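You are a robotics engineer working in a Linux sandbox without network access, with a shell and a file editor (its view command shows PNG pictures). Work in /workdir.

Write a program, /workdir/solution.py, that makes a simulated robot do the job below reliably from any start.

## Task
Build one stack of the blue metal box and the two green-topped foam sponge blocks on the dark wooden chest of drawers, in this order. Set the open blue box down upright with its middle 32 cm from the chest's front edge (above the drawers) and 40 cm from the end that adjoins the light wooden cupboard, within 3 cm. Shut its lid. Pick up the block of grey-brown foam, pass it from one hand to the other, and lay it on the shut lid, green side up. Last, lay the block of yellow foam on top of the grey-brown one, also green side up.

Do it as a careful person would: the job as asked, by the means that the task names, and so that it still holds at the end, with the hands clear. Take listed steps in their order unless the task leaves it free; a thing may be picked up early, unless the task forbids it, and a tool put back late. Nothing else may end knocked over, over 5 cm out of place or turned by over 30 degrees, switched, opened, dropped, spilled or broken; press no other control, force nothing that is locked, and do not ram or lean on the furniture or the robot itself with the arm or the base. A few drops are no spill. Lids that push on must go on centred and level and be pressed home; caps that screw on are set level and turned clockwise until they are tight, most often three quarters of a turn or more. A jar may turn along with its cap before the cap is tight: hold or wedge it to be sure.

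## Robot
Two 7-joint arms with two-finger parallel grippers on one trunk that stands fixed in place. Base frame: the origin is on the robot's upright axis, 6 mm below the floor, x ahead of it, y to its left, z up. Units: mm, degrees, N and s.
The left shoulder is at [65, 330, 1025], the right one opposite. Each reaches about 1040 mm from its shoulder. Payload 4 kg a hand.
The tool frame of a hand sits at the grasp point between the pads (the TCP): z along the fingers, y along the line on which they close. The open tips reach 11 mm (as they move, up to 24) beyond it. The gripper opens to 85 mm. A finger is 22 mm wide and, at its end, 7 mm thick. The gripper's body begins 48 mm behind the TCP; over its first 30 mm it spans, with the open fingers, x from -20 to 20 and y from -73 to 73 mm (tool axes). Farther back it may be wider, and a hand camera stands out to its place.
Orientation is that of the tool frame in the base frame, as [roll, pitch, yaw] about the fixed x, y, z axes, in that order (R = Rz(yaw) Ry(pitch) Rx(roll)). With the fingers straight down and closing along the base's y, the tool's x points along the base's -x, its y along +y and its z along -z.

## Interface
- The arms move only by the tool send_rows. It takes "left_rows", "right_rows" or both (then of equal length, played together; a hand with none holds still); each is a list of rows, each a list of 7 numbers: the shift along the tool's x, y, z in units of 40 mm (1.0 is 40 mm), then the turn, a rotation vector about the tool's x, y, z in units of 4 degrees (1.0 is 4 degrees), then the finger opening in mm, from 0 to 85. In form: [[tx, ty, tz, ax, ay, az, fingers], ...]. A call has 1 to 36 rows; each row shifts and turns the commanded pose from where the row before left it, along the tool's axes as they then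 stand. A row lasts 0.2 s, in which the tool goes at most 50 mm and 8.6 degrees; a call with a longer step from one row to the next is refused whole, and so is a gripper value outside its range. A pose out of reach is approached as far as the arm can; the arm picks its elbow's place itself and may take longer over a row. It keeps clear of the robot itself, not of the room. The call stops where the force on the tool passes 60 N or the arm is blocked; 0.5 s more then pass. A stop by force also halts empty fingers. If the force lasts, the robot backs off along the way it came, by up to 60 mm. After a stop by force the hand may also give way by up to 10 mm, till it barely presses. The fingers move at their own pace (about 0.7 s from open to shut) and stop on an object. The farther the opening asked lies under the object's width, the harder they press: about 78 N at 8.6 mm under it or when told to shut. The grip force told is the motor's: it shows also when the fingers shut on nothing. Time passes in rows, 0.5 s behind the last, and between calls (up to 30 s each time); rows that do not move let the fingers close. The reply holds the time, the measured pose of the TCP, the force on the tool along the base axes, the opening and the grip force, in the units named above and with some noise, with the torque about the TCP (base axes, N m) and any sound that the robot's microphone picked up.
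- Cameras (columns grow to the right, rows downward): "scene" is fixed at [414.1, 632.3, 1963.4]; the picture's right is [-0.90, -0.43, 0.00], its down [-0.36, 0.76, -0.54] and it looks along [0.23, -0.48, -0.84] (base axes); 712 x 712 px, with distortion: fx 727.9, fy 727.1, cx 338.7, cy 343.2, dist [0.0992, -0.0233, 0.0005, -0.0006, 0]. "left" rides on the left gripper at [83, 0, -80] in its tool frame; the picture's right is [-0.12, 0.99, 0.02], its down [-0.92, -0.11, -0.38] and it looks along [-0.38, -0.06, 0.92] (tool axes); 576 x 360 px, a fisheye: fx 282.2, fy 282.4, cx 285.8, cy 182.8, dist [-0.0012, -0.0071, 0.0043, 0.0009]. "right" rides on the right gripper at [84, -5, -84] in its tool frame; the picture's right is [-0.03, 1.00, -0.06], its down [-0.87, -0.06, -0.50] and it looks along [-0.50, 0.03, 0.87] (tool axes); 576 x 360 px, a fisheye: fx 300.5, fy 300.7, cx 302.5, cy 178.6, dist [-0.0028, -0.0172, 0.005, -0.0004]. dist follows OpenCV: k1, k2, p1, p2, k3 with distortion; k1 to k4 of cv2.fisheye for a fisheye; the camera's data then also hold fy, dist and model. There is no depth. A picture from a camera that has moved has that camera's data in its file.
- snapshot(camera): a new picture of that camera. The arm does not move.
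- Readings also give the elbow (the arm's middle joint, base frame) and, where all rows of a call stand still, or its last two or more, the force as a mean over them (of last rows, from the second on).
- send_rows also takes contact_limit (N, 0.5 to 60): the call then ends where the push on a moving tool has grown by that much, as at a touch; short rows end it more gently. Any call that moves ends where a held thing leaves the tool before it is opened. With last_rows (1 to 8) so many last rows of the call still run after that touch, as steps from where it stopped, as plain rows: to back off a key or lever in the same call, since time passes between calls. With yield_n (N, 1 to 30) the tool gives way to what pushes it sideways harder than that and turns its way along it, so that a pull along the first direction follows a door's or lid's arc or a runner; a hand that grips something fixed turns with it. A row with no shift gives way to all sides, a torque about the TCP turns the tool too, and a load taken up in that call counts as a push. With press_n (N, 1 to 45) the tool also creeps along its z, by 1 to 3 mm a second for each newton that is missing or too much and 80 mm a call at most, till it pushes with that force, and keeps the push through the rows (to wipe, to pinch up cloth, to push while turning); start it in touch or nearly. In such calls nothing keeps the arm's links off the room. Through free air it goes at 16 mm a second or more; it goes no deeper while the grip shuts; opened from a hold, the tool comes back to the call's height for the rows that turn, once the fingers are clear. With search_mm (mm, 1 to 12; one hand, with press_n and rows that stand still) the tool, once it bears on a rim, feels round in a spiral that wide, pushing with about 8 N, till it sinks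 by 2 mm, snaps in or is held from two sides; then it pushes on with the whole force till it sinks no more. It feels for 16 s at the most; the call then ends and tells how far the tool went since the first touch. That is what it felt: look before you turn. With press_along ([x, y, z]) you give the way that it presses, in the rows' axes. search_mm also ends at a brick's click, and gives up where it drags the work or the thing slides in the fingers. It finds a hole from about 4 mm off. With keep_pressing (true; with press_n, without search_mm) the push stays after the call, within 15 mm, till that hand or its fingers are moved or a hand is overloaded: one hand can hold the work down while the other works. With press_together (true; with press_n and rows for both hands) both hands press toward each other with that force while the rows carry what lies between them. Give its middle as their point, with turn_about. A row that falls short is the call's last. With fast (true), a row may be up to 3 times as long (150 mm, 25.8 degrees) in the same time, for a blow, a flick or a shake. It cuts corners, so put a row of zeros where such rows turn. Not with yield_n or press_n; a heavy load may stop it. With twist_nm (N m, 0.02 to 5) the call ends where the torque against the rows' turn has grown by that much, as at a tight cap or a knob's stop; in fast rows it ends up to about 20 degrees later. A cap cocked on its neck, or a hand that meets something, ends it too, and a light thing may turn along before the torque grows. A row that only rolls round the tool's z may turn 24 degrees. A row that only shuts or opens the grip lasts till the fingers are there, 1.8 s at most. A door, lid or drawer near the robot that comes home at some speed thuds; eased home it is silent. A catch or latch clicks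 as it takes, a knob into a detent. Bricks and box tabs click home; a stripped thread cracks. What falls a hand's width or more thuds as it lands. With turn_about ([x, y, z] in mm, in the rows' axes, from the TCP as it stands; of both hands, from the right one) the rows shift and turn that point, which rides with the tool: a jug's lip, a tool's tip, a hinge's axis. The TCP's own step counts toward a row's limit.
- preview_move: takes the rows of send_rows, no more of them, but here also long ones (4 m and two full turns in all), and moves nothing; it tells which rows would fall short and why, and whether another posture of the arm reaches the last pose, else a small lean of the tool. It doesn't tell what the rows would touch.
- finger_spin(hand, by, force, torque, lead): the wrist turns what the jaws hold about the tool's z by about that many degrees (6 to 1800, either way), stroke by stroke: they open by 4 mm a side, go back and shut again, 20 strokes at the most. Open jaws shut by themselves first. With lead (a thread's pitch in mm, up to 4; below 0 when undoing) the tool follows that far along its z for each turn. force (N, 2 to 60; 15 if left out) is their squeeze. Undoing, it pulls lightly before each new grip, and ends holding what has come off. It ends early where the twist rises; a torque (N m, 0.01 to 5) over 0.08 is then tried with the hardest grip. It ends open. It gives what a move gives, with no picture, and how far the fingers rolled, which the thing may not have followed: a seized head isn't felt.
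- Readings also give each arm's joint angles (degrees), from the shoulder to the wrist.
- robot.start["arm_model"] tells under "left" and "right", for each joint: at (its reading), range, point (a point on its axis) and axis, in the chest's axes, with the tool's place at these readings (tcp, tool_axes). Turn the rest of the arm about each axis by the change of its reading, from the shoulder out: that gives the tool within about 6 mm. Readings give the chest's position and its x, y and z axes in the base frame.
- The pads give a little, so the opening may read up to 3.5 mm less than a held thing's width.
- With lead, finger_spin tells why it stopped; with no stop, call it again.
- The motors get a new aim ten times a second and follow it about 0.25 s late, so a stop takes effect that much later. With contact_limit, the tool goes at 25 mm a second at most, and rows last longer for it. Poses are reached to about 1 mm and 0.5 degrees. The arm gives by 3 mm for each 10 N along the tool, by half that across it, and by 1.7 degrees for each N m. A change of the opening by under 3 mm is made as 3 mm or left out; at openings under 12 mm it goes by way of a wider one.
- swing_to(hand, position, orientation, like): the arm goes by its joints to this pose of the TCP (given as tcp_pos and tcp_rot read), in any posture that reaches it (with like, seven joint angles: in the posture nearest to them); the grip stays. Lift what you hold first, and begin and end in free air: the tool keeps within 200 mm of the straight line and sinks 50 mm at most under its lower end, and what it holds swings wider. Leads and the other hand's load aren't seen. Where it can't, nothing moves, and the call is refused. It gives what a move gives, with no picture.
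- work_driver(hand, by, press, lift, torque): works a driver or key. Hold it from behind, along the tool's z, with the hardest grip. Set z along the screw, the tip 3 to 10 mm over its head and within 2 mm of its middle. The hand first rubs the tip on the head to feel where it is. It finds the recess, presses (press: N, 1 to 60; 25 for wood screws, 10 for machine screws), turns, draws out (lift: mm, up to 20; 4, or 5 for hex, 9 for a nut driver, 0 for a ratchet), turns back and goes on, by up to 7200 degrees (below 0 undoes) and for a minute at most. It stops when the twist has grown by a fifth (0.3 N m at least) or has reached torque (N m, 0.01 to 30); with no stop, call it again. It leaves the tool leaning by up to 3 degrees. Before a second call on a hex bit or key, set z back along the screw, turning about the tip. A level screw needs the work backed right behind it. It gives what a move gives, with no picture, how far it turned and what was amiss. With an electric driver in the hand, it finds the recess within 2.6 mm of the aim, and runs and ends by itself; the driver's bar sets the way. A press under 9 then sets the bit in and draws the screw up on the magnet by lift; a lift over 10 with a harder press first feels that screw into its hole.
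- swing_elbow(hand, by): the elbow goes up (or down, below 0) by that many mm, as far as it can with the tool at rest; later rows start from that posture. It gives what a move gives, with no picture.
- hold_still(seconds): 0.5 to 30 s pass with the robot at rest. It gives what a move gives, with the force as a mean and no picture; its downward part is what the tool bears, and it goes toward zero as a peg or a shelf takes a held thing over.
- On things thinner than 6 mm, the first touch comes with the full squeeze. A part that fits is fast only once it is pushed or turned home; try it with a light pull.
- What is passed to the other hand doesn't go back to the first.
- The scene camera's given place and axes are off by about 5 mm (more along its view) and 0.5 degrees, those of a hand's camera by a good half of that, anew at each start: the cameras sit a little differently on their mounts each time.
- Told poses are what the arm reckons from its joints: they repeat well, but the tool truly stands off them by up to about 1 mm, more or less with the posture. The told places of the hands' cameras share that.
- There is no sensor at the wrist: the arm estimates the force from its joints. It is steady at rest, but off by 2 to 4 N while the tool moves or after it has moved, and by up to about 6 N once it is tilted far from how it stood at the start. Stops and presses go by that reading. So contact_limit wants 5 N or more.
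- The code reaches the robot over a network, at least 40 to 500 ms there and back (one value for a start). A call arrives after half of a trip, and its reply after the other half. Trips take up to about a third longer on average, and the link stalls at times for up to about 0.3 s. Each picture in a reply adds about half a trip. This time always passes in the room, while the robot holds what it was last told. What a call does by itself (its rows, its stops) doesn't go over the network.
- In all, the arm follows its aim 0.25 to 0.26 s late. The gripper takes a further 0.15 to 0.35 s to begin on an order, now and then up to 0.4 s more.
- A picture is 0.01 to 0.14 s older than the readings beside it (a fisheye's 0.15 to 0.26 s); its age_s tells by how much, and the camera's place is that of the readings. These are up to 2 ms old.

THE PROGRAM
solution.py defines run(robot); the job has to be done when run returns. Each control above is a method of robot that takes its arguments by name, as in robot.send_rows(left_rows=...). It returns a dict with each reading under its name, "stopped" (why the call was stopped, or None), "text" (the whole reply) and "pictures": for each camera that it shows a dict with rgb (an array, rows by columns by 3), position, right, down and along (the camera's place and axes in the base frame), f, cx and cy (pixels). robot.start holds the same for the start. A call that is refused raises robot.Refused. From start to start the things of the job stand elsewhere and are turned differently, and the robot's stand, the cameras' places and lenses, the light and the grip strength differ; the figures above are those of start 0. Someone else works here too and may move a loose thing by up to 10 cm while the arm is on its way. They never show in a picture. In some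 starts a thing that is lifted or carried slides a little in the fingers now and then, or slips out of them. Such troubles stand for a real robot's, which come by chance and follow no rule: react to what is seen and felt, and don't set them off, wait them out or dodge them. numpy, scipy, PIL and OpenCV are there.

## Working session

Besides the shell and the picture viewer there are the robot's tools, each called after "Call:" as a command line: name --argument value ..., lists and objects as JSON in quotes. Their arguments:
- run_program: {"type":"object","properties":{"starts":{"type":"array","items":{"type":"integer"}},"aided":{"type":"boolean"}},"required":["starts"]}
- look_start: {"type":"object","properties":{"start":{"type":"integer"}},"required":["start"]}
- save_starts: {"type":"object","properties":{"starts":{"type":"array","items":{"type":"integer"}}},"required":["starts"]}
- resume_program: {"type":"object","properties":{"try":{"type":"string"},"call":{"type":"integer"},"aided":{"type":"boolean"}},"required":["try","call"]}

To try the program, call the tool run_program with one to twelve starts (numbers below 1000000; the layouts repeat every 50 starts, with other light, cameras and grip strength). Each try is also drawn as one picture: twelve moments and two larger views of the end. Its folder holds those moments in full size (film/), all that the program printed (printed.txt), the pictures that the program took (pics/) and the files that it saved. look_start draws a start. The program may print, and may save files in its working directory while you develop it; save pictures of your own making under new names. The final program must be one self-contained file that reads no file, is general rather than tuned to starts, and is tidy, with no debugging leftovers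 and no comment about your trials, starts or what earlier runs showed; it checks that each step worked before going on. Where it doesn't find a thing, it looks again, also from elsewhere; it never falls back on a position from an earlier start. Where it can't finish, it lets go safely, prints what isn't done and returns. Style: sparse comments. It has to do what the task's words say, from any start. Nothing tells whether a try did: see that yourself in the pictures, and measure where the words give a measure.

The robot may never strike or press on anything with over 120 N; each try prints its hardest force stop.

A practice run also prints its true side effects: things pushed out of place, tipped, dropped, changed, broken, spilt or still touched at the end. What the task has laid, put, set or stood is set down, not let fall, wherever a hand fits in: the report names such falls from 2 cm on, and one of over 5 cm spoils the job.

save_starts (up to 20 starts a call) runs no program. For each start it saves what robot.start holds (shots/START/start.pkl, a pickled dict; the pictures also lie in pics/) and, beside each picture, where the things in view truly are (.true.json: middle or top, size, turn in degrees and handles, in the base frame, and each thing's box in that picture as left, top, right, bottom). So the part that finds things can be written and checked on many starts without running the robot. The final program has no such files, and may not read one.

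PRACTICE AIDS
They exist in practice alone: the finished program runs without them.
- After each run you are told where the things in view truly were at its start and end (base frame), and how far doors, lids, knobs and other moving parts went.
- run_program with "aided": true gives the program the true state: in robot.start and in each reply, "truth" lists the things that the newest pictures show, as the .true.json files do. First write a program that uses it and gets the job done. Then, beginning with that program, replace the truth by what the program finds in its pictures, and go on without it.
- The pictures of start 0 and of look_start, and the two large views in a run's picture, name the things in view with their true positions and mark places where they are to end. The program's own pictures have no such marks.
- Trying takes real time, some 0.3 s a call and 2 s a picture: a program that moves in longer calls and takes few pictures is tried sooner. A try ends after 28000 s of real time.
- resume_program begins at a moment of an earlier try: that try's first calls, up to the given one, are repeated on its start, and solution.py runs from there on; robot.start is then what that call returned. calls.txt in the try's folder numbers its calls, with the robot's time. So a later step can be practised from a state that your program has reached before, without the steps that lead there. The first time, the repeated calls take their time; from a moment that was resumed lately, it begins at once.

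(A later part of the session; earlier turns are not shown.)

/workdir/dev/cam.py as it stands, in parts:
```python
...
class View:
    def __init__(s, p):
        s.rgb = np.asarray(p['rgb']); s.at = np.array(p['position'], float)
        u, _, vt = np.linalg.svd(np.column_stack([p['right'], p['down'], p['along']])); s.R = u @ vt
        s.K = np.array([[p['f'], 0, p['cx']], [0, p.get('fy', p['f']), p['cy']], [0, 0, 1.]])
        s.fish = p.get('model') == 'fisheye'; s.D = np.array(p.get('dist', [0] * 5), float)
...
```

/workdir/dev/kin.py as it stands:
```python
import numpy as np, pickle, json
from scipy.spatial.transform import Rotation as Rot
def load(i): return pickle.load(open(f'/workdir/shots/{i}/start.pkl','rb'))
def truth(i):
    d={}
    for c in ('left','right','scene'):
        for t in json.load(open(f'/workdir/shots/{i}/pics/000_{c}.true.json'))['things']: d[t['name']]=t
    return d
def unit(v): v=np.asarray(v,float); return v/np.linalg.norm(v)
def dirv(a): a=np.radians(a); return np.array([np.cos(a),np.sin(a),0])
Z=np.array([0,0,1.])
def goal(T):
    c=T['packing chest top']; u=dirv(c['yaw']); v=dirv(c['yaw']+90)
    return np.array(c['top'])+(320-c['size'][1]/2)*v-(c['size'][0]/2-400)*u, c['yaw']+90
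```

```bash
cd /workdir; cat > dev/p1_geometry.py <<'E'
"""Place the open cash box, shut it, and stack the grey-brown and the yellow sponge on its lid.

Lengths are in mm and angles in degrees, in the base frame unless a Frame says otherwise.
"""
from dataclasses import dataclass, replace
from itertools import product

import cv2
import numpy as np
from scipy.ndimage import gaussian_filter1d
from scipy.optimize import least_squares
from scipy.spatial.transform import Rotation

GOAL_FROM_FRONT, GOAL_FROM_END, GOAL_TOLERANCE = 320.0, 400.0, 30.0

X, Y, UP = np.eye(3)
SIDE = {"left": 1, "right": -1}
OTHER = {"left": "right", "right": "left"}


class Setback(Exception):
    """A step went otherwise than planned; it may be tried again after a fresh look."""


# ---------------------------------------------------------------- geometry

def norm(v):
    return float(np.linalg.norm(v))


def unit(v):
    return np.asarray(v, float) / norm(v)


def sin(angle):
    return np.sin(np.radians(angle))


def cos(angle):
    return np.cos(np.radians(angle))


def wrap(angle, period=360):
    return (angle + period / 2) % period - period / 2


def heading(angle):
    return np.array([cos(angle), sin(angle), 0.0])


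def bearing(v):
    return float(np.degrees(np.arctan2(v[1], v[0])))


def turn(axis, angle):
    return cv2.Rodrigues(unit(axis) * np.radians(angle))[0]


def rotation_vector(matrix):
    return Rotation.from_matrix(matrix).as_rotvec(degrees=True)


def pointing(yaw, tilt):
    """Tool axes, camera on top, with the fingers tilted from straight down toward yaw."""
    return turn(UP, yaw) @ turn(Y, -tilt) @ turn(X, 180)


class Frame:
    def __init__(self, p, R=np.eye(3)):
        self.p, self.R = np.array(p, float), np.array(R, float)
        self.x, self.y, self.z = self.R.T

    def __matmul__(self, other):
        return Frame(self.p + self.R @ other.p, self.R @ other.R)

    def inverse(self):
        return Frame(-self.R.T @ self.p, self.R.T)

    def world(self, points):
        return self.p + np.asarray(points, float) @ self.R.T

    def local(self, points):
        return (np.asarray(points, float) - self.p) @ self.R

    def moved(self, shift):
        return Frame(self.p + shift, self.R)

    def angle_to(self, other):
        return norm(rotation_vector(self.R.T @ other.R))

    def toward(self, other, part):
        step = Rotation.from_rotvec(part * rotation_vector(self.R.T @ other.R), degrees=True)
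        return Frame(self.p + part * (other.p - self.p), self.R @ step.as_matrix())

    @property
    def yaw(self):
        return bearing(self.x)


def level(p, yaw):
    return Frame(p, turn(UP, yaw))


QUADRANTS = np.repeat([[1, 1], [-1, 1], [-1, -1], [1, -1]], 3, axis=0)
ARCS = QUADRANTS * np.tile([[1, 0], [0.72, 0.72], [0, 1]], (4, 1))


def rounded_block(size_x, size_y, bottom, top, radius):
    ring = QUADRANTS * [size_x / 2 - radius, size_y / 2 - radius] + ARCS * radius
    return np.column_stack([np.vstack([ring, ring]), np.repeat([bottom, top], len(ring))])


def distance_to_block(points, frame, low, high):
    local = frame.local(points)
    outside = np.maximum(np.asarray(low) - local, local - np.asarray(high))
    return np.linalg.norm(np.maximum(outside, 0), axis=-1) + np.minimum(outside.max(axis=-1), 0)


@dataclass
class Chest:
    """Origin: top front corner next to the cupboard; x runs to the back, -y along the front."""
    frame: Frame
    depth: float

    def spot(self, from_front, from_end, height=0.0, yaw=0.0):
        return self.frame @ level([from_front, -from_end, height], yaw)

    @property
    def top(self):
        return self.frame.p[2]


@dataclass
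class Box:
    """Origin: middle of the bottom; x runs from the lock to the hinge. Sizes are first guesses."""
    frame: Frame
    length: float = 250.0
    width: float = 168.0
    height: float = 53.0
    angle: float = 105.0

    @property
    def lid_height(self):
        return 0.53 * self.height

    @property
    def shut_height(self):
        return self.height + 1 + self.lid_height

    def lid(self, angle=None):
        """Frame on the hinge that turns with the lid; the lid lies along its -x."""
        hinge = [self.width / 2 + 2, 0, self.height + 1]
        return self.frame @ Frame(hinge, turn(Y, self.angle if angle is None else angle))

    def solids(self):
        body = rounded_block(self.width, self.length, 2, self.height, 8)
        lid = rounded_block(self.width, self.length, 0, self.lid_height - 2, 8)
        return [self.frame.world(body), self.lid().world(lid - (self.width / 2 + 2) * X)]

    def blocks(self):
        x, y = self.width / 2, self.length / 2
        key = (self.frame, [-x - 38, -16, 0], [-x, 16, 42])
        lid = (self.lid(), [-2 * x - 10, -y, 0], [0, y, self.lid_height])
        return [(self.frame, [-x, -y, 0], [x, y, self.height]), key, lid]


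@dataclass
class Sponge:
    """Origin: its middle; x runs along its length and z out of the green side."""
    frame: Frame
    length: float = 91.0
    width: float = 61.0
    thickness: float = 32.0

    @property
    def half(self):
        return np.array([self.length, self.width, self.thickness]) / 2

    def solids(self):
        top = self.thickness / 2
        return [self.frame.world(rounded_block(self.length, self.width, top - 7, top - 1, 7))]

    def blocks(self):
        return [(self.frame, -self.half, self.half)]


E
cat > dev/p2_vision.py <<'E'
# ---------------------------------------------------------------- seeing

@dataclass
class Blob:
    outline: np.ndarray
    middle: np.ndarray
    area: float


class View:
    """One picture with its camera. Outlines and middles of its blobs are unit rays."""

    def __init__(self, picture, hidden=(), on_hand=False):
        u, _, vt = np.linalg.svd(np.column_stack([picture[k] for k in ("right", "down", "along")]))
        self.frame = Frame(picture["position"], u @ vt)
        self.focal = np.array([picture["f"], picture.get("fy", picture["f"])], float)
        self.centre = np.array([picture["cx"], picture["cy"]], float)
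        self.dist = np.array(picture.get("dist", np.zeros(5)), float)
        self.fisheye = picture.get("model") == "fisheye"
        self.on_hand = on_hand
        rgb = np.asarray(picture["rgb"], np.float32)
        self.log = np.log(cv2.GaussianBlur(rgb, (0, 0), 0.9) + 8)
        self.usable = np.zeros(rgb.shape[:2], np.uint8)
        self.usable[2:-2, 2:-2] = 1
        if self.fisheye:
            black = cv2.morphologyEx((rgb.max(axis=2) < 6).astype(np.uint8), cv2.MORPH_OPEN, np.ones((5, 5)))
            self.usable[cv2.dilate(black, np.ones((9, 9))) > 0] = 0
        for solid in hidden:
            cv2.fillConvexPoly(self.usable, cv2.convexHull(self.project(solid).astype(np.int32)), 0)
        self.found = {}

    def error(self, distance):
        return 2.5 + 0.005 * distance if self.on_hand else 5 + 0.008 * distance

    def project(self, points):
        c = self.frame.local(points)
        if not self.fisheye:
            c[..., 2] = np.maximum(c[..., 2], 0.8 * np.hypot(c[..., 0], c[..., 1]))
            flat = cv2.projectPoints(c.reshape(-1, 3), np.zeros(3), np.zeros(3), np.eye(3), self.dist)[0]
            return flat.reshape(*c.shape[:-1], 2) * self.focal + self.centre
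        radius = np.hypot(c[..., 0], c[..., 1]) + 1e-9
        angle = np.minimum(np.arctan2(radius, c[..., 2]), 1.5)
        bent = angle * np.polyval([*self.dist[3::-1], 1], angle ** 2)
        return c[..., :2] * (bent / radius)[..., None] * self.focal + self.centre

    def rays(self, pixels):
        flat = ((np.asarray(pixels, float) - self.centre) / self.focal).reshape(-1, 1, 2)
        undistort = cv2.fisheye.undistortPoints if self.fisheye else cv2.undistortPoints
        rays = np.column_stack([undistort(flat, np.eye(3), self.dist)[:, 0], np.ones(len(flat))])
        return rays / np.linalg.norm(rays, axis=1, keepdims=True) @ self.frame.R.T

    def colours(self, points):
        """Log colours at a grid of points; NaN where the picture doesn't show them."""
        pixels = self.project(points).astype(np.float32)
        values = cv2.remap(self.log, pixels, None, cv2.INTER_LINEAR)
        values[cv2.remap(self.usable, pixels, None, cv2.INTER_NEAREST) == 0] = np.nan
        return values

    def at_height(self, ray, z):
        return self.frame.p + ray * (z - self.frame.p[2]) / min(ray[2], -0.05)

    def strength(self, colour):
        r, g, b = np.moveaxis(self.log, 2, 0)
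        if colour == "blue":
            return np.minimum(b - r - 0.33, 1.6 * (b - g - 0.2))
        return np.minimum(2 * g - r - b - 0.4, 2 * np.minimum(g - r - 0.1, g - b - 0.05))

    def blobs(self, colour):
        if colour not in self.found:
            strength = self.strength(colour)
            self.found[colour] = self.regions(strength > 0, strength > 0.12)
        return self.found[colour]

    def regions(self, mask, sure):
        mask = cv2.morphologyEx(mask.astype(np.uint8), cv2.MORPH_CLOSE, np.ones((3, 3)))
        mask = cv2.morphologyEx(mask, cv2.MORPH_OPEN, cv2.getStructuringElement(cv2.MORPH_ELLIPSE, (5, 5)))
        count, labels, stats, middles = cv2.connectedComponentsWithStats(mask)
        blobs = []
        for k in range(1, count):
            area = stats[k, cv2.CC_STAT_AREA]
            if area < 120 or sure[labels == k].mean() < 0.3:
                continue
            contours = cv2.findContours((labels == k).astype(np.uint8), cv2.RETR_EXTERNAL, cv2.CHAIN_APPROX_NONE)[0]
            edge = max(contours, key=len)[:, 0]
            edge = edge[::max(1, len(edge) // 110)]
            edge = edge[self.usable[edge[:, 1], edge[:, 0]] > 0]
            if len(edge) >= 12:
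                blobs.append(Blob(self.rays(edge), self.rays(middles[k])[0], area / self.focal.prod()))
        return sorted(blobs, key=lambda blob: -blob.area)


class Sighting:
    """Blobs of one view, laid out in mm on a plane through the thing that faces the camera."""

    def __init__(self, view, blobs, middle):
        self.view = view
        self.distance = norm(middle - view.frame.p)
        z = unit(middle - view.frame.p)
        x = unit(np.cross(view.frame.y, z))
        self.frame = Frame(view.frame.p, np.column_stack([x, np.cross(z, x), z]))
        self.outline = self.flatten(view.frame.p + self.distance * np.vstack([b.outline for b in blobs]))
        self.area = sum(b.area for b in blobs) * self.distance ** 2
        self.shift = np.zeros(2)

    def flatten(self, points):
        c = self.frame.local(points)
        return c[:, :2] / np.maximum(c[:, 2:], 5.0) * self.distance

    def hull(self, solid):
        flat = self.flatten(solid)
        return flat[cv2.convexHull(flat.astype(np.float32), returnPoints=False)[:, 0]]

    def gaps(self, solids):
        """Signed distance of each outline point from the silhouette of the convex solids."""
        gaps = []
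        for solid in solids:
            hull = self.hull(solid)
            normals = (np.roll(hull, -1, axis=0) - hull)[:, ::-1] * [1, -1]
            normals /= np.linalg.norm(normals, axis=1, keepdims=True) + 1e-12
            gaps.append(((self.outline + self.shift) @ normals.T - (hull * normals).sum(axis=1)).max(axis=1))
        return np.min(gaps, axis=0)

    def agreement(self, solids):
        return float(np.mean(np.abs(self.gaps(solids)) < 2.5 + 0.002 * self.distance))

    def coverage(self, solid):
        return self.area / cv2.contourArea(self.hull(solid).astype(np.float32))


def sightings_near(views, colour, solids, within):
    middle = np.vstack(solids).mean(axis=0)
    sightings = []
    for view in views:
        blobs = [b for b in view.blobs(colour) if b.middle @ unit(middle - view.frame.p) > 0.5
                 and np.median(Sighting(view, [b], middle).gaps(solids)) < within]
        if blobs:
            sightings.append(Sighting(view, [b for b in blobs if b.area > 0.25 * blobs[0].area], middle))
    return sightings


def fit(build, spreads, sightings, shape=lambda thing: thing.solids()):
    """Fit build(changes) to the outlines; each camera may be off by its usual error.

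    Returns the thing and the share of the outlines that it explains."""
    spreads = np.array(spreads, float)
    n = len(spreads)

    def residuals(values, scale):
        solids = shape(build(values[:n] * spreads))
        parts = [values]
        for sighting, shift in zip(sightings, values[n:].reshape(-1, 2)):
            sighting.shift = shift * sighting.view.error(sighting.distance)
            gaps = sighting.gaps(solids) / (1 + 0.001 * sighting.distance)
            parts.append(0.6 * scale * np.sign(gaps) * np.sqrt(np.log1p((gaps / scale) ** 2)))
        return np.concatenate(parts)

    values = np.zeros(n + 2 * len(sightings))
    for scale in (10.0, 1.2):
        values = least_squares(residuals, values, args=(scale,), max_nfev=25, ftol=1e-4).x
    residuals(values, 1.0)
    thing = build(values[:n] * spreads)
    return thing, float(np.mean([s.agreement(shape(thing)) for s in sightings]))


def fit_box(views, guess, height_spread=3.0, size_spread=0.003):
    def build(d):
        frame = level(guess.frame.p + d[:3], guess.frame.yaw + d[3])
        size = np.array([guess.length, guess.width + d[5], guess.height + d[6]]) * (1 + d[4])
        return Box(frame, *size, guess.angle + d[7])

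    sightings = sightings_near(views, "blue", guess.solids(), 60)
    if not sightings:
        return guess, 0.0
    spreads = [60, 60, height_spread, 25, size_spread, 60 * size_spread, 50 * size_spread, 15]
    return fit(build, spreads, sightings)


def search_box(view, model, **spreads):
    """Best fit to the large blue blobs of a view, whatever the box's turn and the lid's angle."""
    best = (model, 0.0)
    for angle, blob, yaw in product((105, 0, 50), view.blobs("blue")[:2], (0, -35, 35)):
        middle = view.at_height(blob.middle, model.frame.p[2] + 65) - 65 * UP
        guess = replace(model, frame=level(middle - 0.4 * angle * heading(yaw), yaw), angle=angle)
        best = max(best, fit_box([view], guess, **spreads), key=lambda result: result[1])
        if best[1] > 0.85:
            break
    return best


def fit_sponge(sightings, guess, shifts=(40, 40, 2), turns=(0.1, 0.1, 40), size_spread=0.3):
    def build(d):
        change = Frame(d[:3], Rotation.from_rotvec(d[3:6], degrees=True).as_matrix())
        return replace(guess, frame=guess.frame @ change, length=guess.length + d[6], width=guess.width + d[7])

    if not sightings:
        return guess, 0.0
    return fit(build, [*shifts, *turns, size_spread, size_spread], sightings)


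def foam_colours(view, sponge):
    """Yellowness of the foam on each side that faces the camera, with how large the side looks."""
    sides = []
    for axis, sign in product((0, 1), (1, -1)):
        grid = np.zeros((4, 12, 3))
        grid[..., axis] = sign * sponge.half[axis]
        grid[..., 1 - axis] = np.linspace(-0.7, 0.7, 12) * sponge.half[1 - axis]
        grid[..., 2] = np.linspace(-9, 2, 4)[:, None]
        points = sponge.frame.world(grid)
        to_camera = view.frame.p - points.mean(axis=(0, 1))
        pixels = sign * sponge.frame.R[:, axis] @ unit(to_camera) * 24 * view.focal[0] / norm(to_camera)
        r, g, b = np.moveaxis(view.colours(points), 2, 0)
        foam = g - r < 0.15
        if pixels > 2.5 and foam.sum() > 12:
            sides.append((float(np.median((g - b)[foam])), pixels ** 2 * foam.mean()))
    return sides


def search_sponges(views, heights):
    """Sponges lying green side up on one of the heights, each with its foam's yellowness."""
    groups = []
    for view in sorted(views, key=lambda v: not v.on_hand):
        for blob in view.blobs("green")[:5]:
            tries = []
            for z in heights:
                outline = np.array([view.at_height(ray, z + 30) for ray in blob.outline])
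                (x, y), (a, b), yaw = cv2.minAreaRect(outline[:, :2].astype(np.float32))
                if not 50 < max(a, b) < 135:
                    continue
                guess = Sponge(level([x, y, z + 16], yaw if a > b else yaw + 90))
                sighting = Sighting(view, [blob], guess.frame.p)
                sponge, score = fit_sponge([sighting], guess, size_spread=0.6)
                coverage = sighting.coverage(sponge.solids()[0])
                if score > 0.6 and coverage > 0.55:
                    tries.append((score - abs(coverage - 1), sponge, sighting))
            if not tries:
                continue
            _, sponge, sighting = max(tries, key=lambda t: t[0])
            group = next((g for g in groups if norm(sighting.flatten([g[0][0].frame.p])) < 45), None)
            if group is None:
                groups.append([(sponge, sighting)])
            else:
                group.append((sponge, sighting))
    found = []
    for group in groups:
        sides = [side for sponge, s in group for side in foam_colours(s.view, sponge)]
        if sides:
            values, weights = zip(*sides)
            sponge, _ = fit_sponge([s for _, s in group], group[0][0], size_spread=2)
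            found.append((sponge, float(np.average(values, weights=weights))))
    return found


def colour_profile(view, frame, across, along):
    """Median log colour along the frame's y, at each step of its x."""
    a, b = np.meshgrid(across, along, indexing="ij")
    colours = view.colours(frame.world(np.stack([a, b, 0 * a], axis=-1)))
    shown = np.isfinite(colours[..., 0]).mean(axis=1) > 0.3
    if shown.sum() < 10:
        return np.zeros((len(across), 3))
    profile = np.nanmedian(colours[shown], axis=1)
    return np.column_stack([np.interp(across, across[shown], channel) for channel in profile.T])


def steepest_rise(view, frame, across, along, mix):
    slope = gaussian_filter1d(colour_profile(view, frame, across, along) @ mix, 1.5, order=1)
    return float(slope.max()), float(across[slope.argmax()])


def find_chest(end_view, middle_view, top):
    """The chest's edges, from a view down on its cupboard end and one down on its middle."""
    redness, lightness = np.array([1.0, -1.0, 0.0]), np.ones(3) / 3
    fronts = []
    for view, along in ((end_view, np.arange(-400.0, -40, 8)), (middle_view, np.arange(-280.0, 280, 12))):
        foot = np.array([*view.frame.p[:2], top])
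        best = 0.0
        for yaws in (np.arange(-20, 20.1, 1.0), np.arange(-1, 1.1, 0.2)):
            rise, offset, best = max((*steepest_rise(view, level(foot, yaw), np.arange(-260.0, 80), along, redness),
                                      yaw) for yaw in best + yaws)
        if rise < 0.012:
            raise Setback("the chest's front edge doesn't show")
        fronts.append(level(foot + offset * heading(best), best))
    if abs(fronts[0].yaw - fronts[1].yaw) > 2.5 or abs(fronts[0].local(fronts[1].p)[0]) > 16:
        raise Setback("the two views of the chest's front edge disagree")
    front = fronts[0].toward(fronts[1], 0.5)
    front = front.moved(front.local(end_view.frame.p)[1] * front.y)

    sideways = front @ level([0, 0, 0], 90)
    across, along = np.arange(-200.0, 200), np.arange(-330.0, -25, 4)
    rise, cupboard = steepest_rise(end_view, sideways, across, along, lightness)
    if rise < 0.05:
        raise Setback("the cupboard's edge doesn't show")
    _, end = steepest_rise(end_view, sideways, cupboard + np.arange(-50.0, -6), along, -lightness - redness)
    frame = front.moved(end * front.y)

    middle = frame.local(middle_view.frame.p)[1]
    _, depth = steepest_rise(middle_view, frame, np.arange(420.0, 620, 2), middle + np.arange(-140.0, 80, 5),
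                             lightness - redness)
    return Chest(frame, depth)


E
cat dev/p1_geometry.py dev/p2_vision.py > dev/lib.py
cat > dev/t1.py <<'E'
import sys,os,time; sys.path.insert(0,'/workdir/dev')
from lib import *
from kin import load,truth
np.set_printoptions(precision=0,suppress=True,linewidth=200)
for i in sorted(int(x) for x in os.listdir('/workdir/shots')):
    s=load(i); T=truth(i); t=time.time()
    vs=[View(s['pictures'][c],on_hand=c!='scene') for c in ('scene','left','right')]
    b,sc=search_box(vs[0],Box(level([0,0,860],0)),height_spread=50,size_spread=0.03)
    tb=T['cash box']; tp=np.array([*tb['centre'][:2],tb['foot_top_z'][0]])
    out=[]
    for sp,y in search_sponges(vs[:1],[b.frame.p[2]]):
        n=min(('sponge','grimy old sponge'),key=lambda n:norm(T[n]['centre']-sp.frame.p))
        out.append(f"{n[0]} {norm((sp.frame.p-T[n]['centre'])[:2]):.0f} y{y:.2f}")
    print(i,b.frame.p-tp,f"{b.frame.yaw-tb['yaw']-90:.1f} L{b.length-tb['size'][0]:.0f} a{b.angle:.0f} s{sc:.2f}",*sorted(out),f'{time.time()-t:.1f}s')
E
python3 dev/t1.py
```

```text
0 [ 20.  -5. -25.] 0.8 L-2 a105 s0.96 g 5 y0.18 s 3 y0.16 0.1s
1 [ -1.  13. -12.] -0.3 L-7 a105 s0.97 g 11 y0.13 s 12 y0.60 0.1s
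2 [ -2. -22. -17.] 0.1 L-7 a107 s0.90 s 17 y0.49 0.1s
3 [  9.  44. -41.] -0.1 L-2 a105 s0.98 g 19 y0.15 s 50 y0.52 0.1s
4 [ 34.  27. -29.] -0.4 L-3 a106 s0.99 g 12 y0.18 s 36 y0.63 0.1s
5 [ 26. -10. -22.] 0.2 L-2 a105 s0.97 g 13 y0.16 s 8 y0.25 0.1s
6 [ -3.  21. -28.] -0.8 L-6 a105 s0.96 g 5 y0.20 s 25 y0.53 0.1s
7 [ 18.  -1. -21.] -0.1 L-3 a105 s0.95 g 1 y0.28 s 4 y0.30 0.1s
8 [ 14. -16. -18.] -0.4 L-4 a105 s0.92 g 31 y0.25 s 7 y0.31 0.1s
9 [  5.  -8. -27.] 0.6 L-3 a105 s0.97 g 13 y0.16 0.1s
10 [ 13.  -7. -23.] -0.3 L-4 a105 s0.95 g 17 y0.13 s 8 y0.20 0.1s
11 [ -3.  -4. -32.] 0.1 L-3 a106 s0.97 g 13 y0.11 s 9 y0.14 0.1s
12 [ 12.  -1. -34.] 0.3 L-1 a104 s0.97 g 15 y0.19 s 13 y0.17 0.1s
13 [ 16. -15. -28.] 0.1 L-0 a104 s0.96 g 23 y0.09 s 6 y0.08 0.1s
14 [ 13. -11.  -8.] -0.3 L-4 a105 s0.91 s 4 y0.65 0.1s
15 [  7.  -9. -29.] 0.3 L-2 a105 s0.98 g 20 y0.10 s 9 y0.17 0.1s
16 [ -1.  25. -19.] -0.9 L-7 a105 s0.98 g 14 y0.20 s 38 y0.62 0.1s
17 [ 35. -25. -43.] -0.6 L2 a105 s0.98 g 25 y0.24 s 19 y0.30 0.1s
18 [ 18. -30. -38.] -0.6 L-0 a105 s0.96 s 18 y0.38 0.1s
19 [ 19. -16. -45.] 0.7 L0 a105 s0.96 g 41 y0.15 s 11 y0.22 0.1s
20 [ 11. -24. -29.] 0.8 L1 a106 s0.96 s 33 y0.46 0.1s
21 [ 15. -13. -22.] -0.8 L0 a105 s0.96 s 13 y0.45 0.1s
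22 [ 10.  -1. -36.] 0.0 L-4 a105 s0.96 g 6 y0.21 s 11 y0.23 0.1s
23 [ 6.  7. -9.] 0.7 L-7 a104 s0.95 g 9 y0.25 s 20 y0.68 0.1s
24 [  2.  -4. -10.] 0.5 L-4 a105 s0.98 g 6 y0.08 s 6 y0.06 0.1s
25 [ 17. -41. -29.] 0.1 L0 a105 s0.94 g 66 y0.15 s 24 y0.23 0.1s
26 [ 17.  -9. -32.] 0.1 L-1 a105 s0.99 g 29 y0.11 s 12 y0.15 0.1s
27 [  2. -27. -26.] 0.0 L-3 a105 s0.94 g 18 y0.20 s 15 y0.24 0.1s
28 [ 13.  57. -50.] -0.6 L0 a104 s0.90 g 18 y0.24 s 45 y0.58 0.1s
29 [ 12. -14. -27.] 0.4 L-3 a105 s0.98 g 9 y0.21 s 7 y0.28 0.1s
30 [26. 29. -7.] 0.4 L-5 a106 s0.85 g 12 y0.13 s 15 y0.59 0.5s
31 [  1.  34. -28.] -0.7 L-6 a105 s0.99 g 12 y0.20 s 43 y0.43 0.1s
32 [ 11.  10. -21.] -0.5 L-3 a105 s0.99 g 12 y0.13 s 11 y0.17 0.1s
33 [  8. -16. -14.] 0.5 L-4 a105 s0.96 g 36 y0.20 0.1s
34 [ 13. -13. -14.] 0.2 L-6 a106 s0.96 s 9 y0.34 0.1s
51 [  7.   5. -12.] 1.0 L-6 a105 s0.98 g 9 y0.14 s 12 y0.14 0.1s
53 [ -3. -33. -37.] 0.2 L-0 a106 s0.96 g 49 y0.15 s 20 y0.17 0.1s
54 [ -3.  -3. -30.] 0.5 L-3 a106 s0.96 g 10 y0.13 s 8 y0.12 0.1s
56 [  9.  -5. -23.] 0.3 L-5 a106 s0.99 g 20 y0.13 s 10 y0.16 0.1s
66 [  1. -21. -22.] 0.4 L-7 a106 s0.88 g 8 y0.25 s 3 y0.30 0.1s
```

```bash
cd /workdir && ls && ls dev runs && cat dev/p1_geometry.py
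```

```text
dev
pics
runs
shots
solution.py
start0
view
dev:
base.py
cam.py
e1.py
e2.py
e3.py
e4.py
kin.py
lib.py
mont.py
p1_geometry.py
p2_vision.py
t1.py
tail.py

runs:
003_start0
004_start0
005_start0
006_start0
007_start0
008_start0
"""Place the open cash box, shut it, and stack the grey-brown and the yellow sponge on its lid.

Lengths are in mm and angles in degrees, in the base frame unless a Frame says otherwise.
"""
from dataclasses import dataclass, replace
from itertools import product

import cv2
import numpy as np
from scipy.ndimage import gaussian_filter1d
from scipy.optimize import least_squares
from scipy.spatial.transform import Rotation

GOAL_FROM_FRONT, GOAL_FROM_END, GOAL_TOLERANCE = 320.0, 400.0, 30.0

X, Y, UP = np.eye(3)
SIDE = {"left": 1, "right": -1}
OTHER = {"left": "right", "right": "left"}


class Setback(Exception):
    """A step went otherwise than planned; it may be tried again after a fresh look."""


# ---------------------------------------------------------------- geometry

def norm(v):
    return float(np.linalg.norm(v))


def unit(v):
    return np.asarray(v, float) / norm(v)


def sin(angle):
    return np.sin(np.radians(angle))


def cos(angle):
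    return np.cos(np.radians(angle))


def wrap(angle, period=360):
    return (angle + period / 2) % period - period / 2


def heading(angle):
    return np.array([cos(angle), sin(angle), 0.0])


def bearing(v):
    return float(np.degrees(np.arctan2(v[1], v[0])))


def turn(axis, angle):
    return cv2.Rodrigues(unit(axis) * np.radians(angle))[0]


def rotation_vector(matrix):
    return Rotation.from_matrix(matrix).as_rotvec(degrees=True)


def pointing(yaw, tilt):
    """Tool axes, camera on top, with the fingers tilted from straight down toward yaw."""
    return turn(UP, yaw) @ turn(Y, -tilt) @ turn(X, 180)


class Frame:
    def __init__(self, p, R=np.eye(3)):
        self.p, self.R = np.array(p, float), np.array(R, float)
        self.x, self.y, self.z = self.R.T

    def __matmul__(self, other):
        return Frame(self.p + self.R @ other.p, self.R @ other.R)

    def inverse(self):
        return Frame(-self.R.T @ self.p, self.R.T)

    def world(self, points):
        return self.p + np.asarray(points, float) @ self.R.T

    def local(self, points):
        return (np.asarray(points, float) - self.p) @ self.R

    def moved(self, shift):
        return Frame(self.p + shift, self.R)

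    def angle_to(self, other):
        return norm(rotation_vector(self.R.T @ other.R))

    def toward(self, other, part):
        step = Rotation.from_rotvec(part * rotation_vector(self.R.T @ other.R), degrees=True)
        return Frame(self.p + part * (other.p - self.p), self.R @ step.as_matrix())

    @property
    def yaw(self):
        return bearing(self.x)


def level(p, yaw):
    return Frame(p, turn(UP, yaw))


QUADRANTS = np.repeat([[1, 1], [-1, 1], [-1, -1], [1, -1]], 3, axis=0)
ARCS = QUADRANTS * np.tile([[1, 0], [0.72, 0.72], [0, 1]], (4, 1))


def rounded_block(size_x, size_y, bottom, top, radius):
    ring = QUADRANTS * [size_x / 2 - radius, size_y / 2 - radius] + ARCS * radius
    return np.column_stack([np.vstack([ring, ring]), np.repeat([bottom, top], len(ring))])


def distance_to_block(points, frame, low, high):
    local = frame.local(points)
    outside = np.maximum(np.asarray(low) - local, local - np.asarray(high))
    return np.linalg.norm(np.maximum(outside, 0), axis=-1) + np.minimum(outside.max(axis=-1), 0)


@dataclass
class Chest:
    """Origin: top front corner next to the cupboard; x runs to the back, -y along the front."""
    frame: Frame
    depth: float

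    def spot(self, from_front, from_end, height=0.0, yaw=0.0):
        return self.frame @ level([from_front, -from_end, height], yaw)

    @property
    def top(self):
        return self.frame.p[2]


@dataclass
class Box:
    """Origin: middle of the bottom; x runs from the lock to the hinge. Sizes are first guesses."""
    frame: Frame
    length: float = 250.0
    width: float = 168.0
    height: float = 53.0
    angle: float = 105.0

    @property
    def lid_height(self):
        return 0.53 * self.height

    @property
    def shut_height(self):
        return self.height + 1 + self.lid_height

    def lid(self, angle=None):
        """Frame on the hinge that turns with the lid; the lid lies along its -x."""
        hinge = [self.width / 2 + 2, 0, self.height + 1]
        return self.frame @ Frame(hinge, turn(Y, self.angle if angle is None else angle))

    def solids(self):
        body = rounded_block(self.width, self.length, 2, self.height, 8)
        lid = rounded_block(self.width, self.length, 0, self.lid_height - 2, 8)
        return [self.frame.world(body), self.lid().world(lid - (self.width / 2 + 2) * X)]

    def blocks(self):
        x, y = self.width / 2, self.length / 2
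        key = (self.frame, [-x - 38, -16, 0], [-x, 16, 42])
        lid = (self.lid(), [-2 * x - 10, -y, 0], [0, y, self.lid_height])
        return [(self.frame, [-x, -y, 0], [x, y, self.height]), key, lid]


@dataclass
class Sponge:
    """Origin: its middle; x runs along its length and z out of the green side."""
    frame: Frame
    length: float = 91.0
    width: float = 61.0
    thickness: float = 32.0

    @property
    def half(self):
        return np.array([self.length, self.width, self.thickness]) / 2

    def solids(self):
        top = self.thickness / 2
        return [self.frame.world(rounded_block(self.length, self.width, top - 7, top - 1, 7))]

    def blocks(self):
        return [(self.frame, -self.half, self.half)]
```

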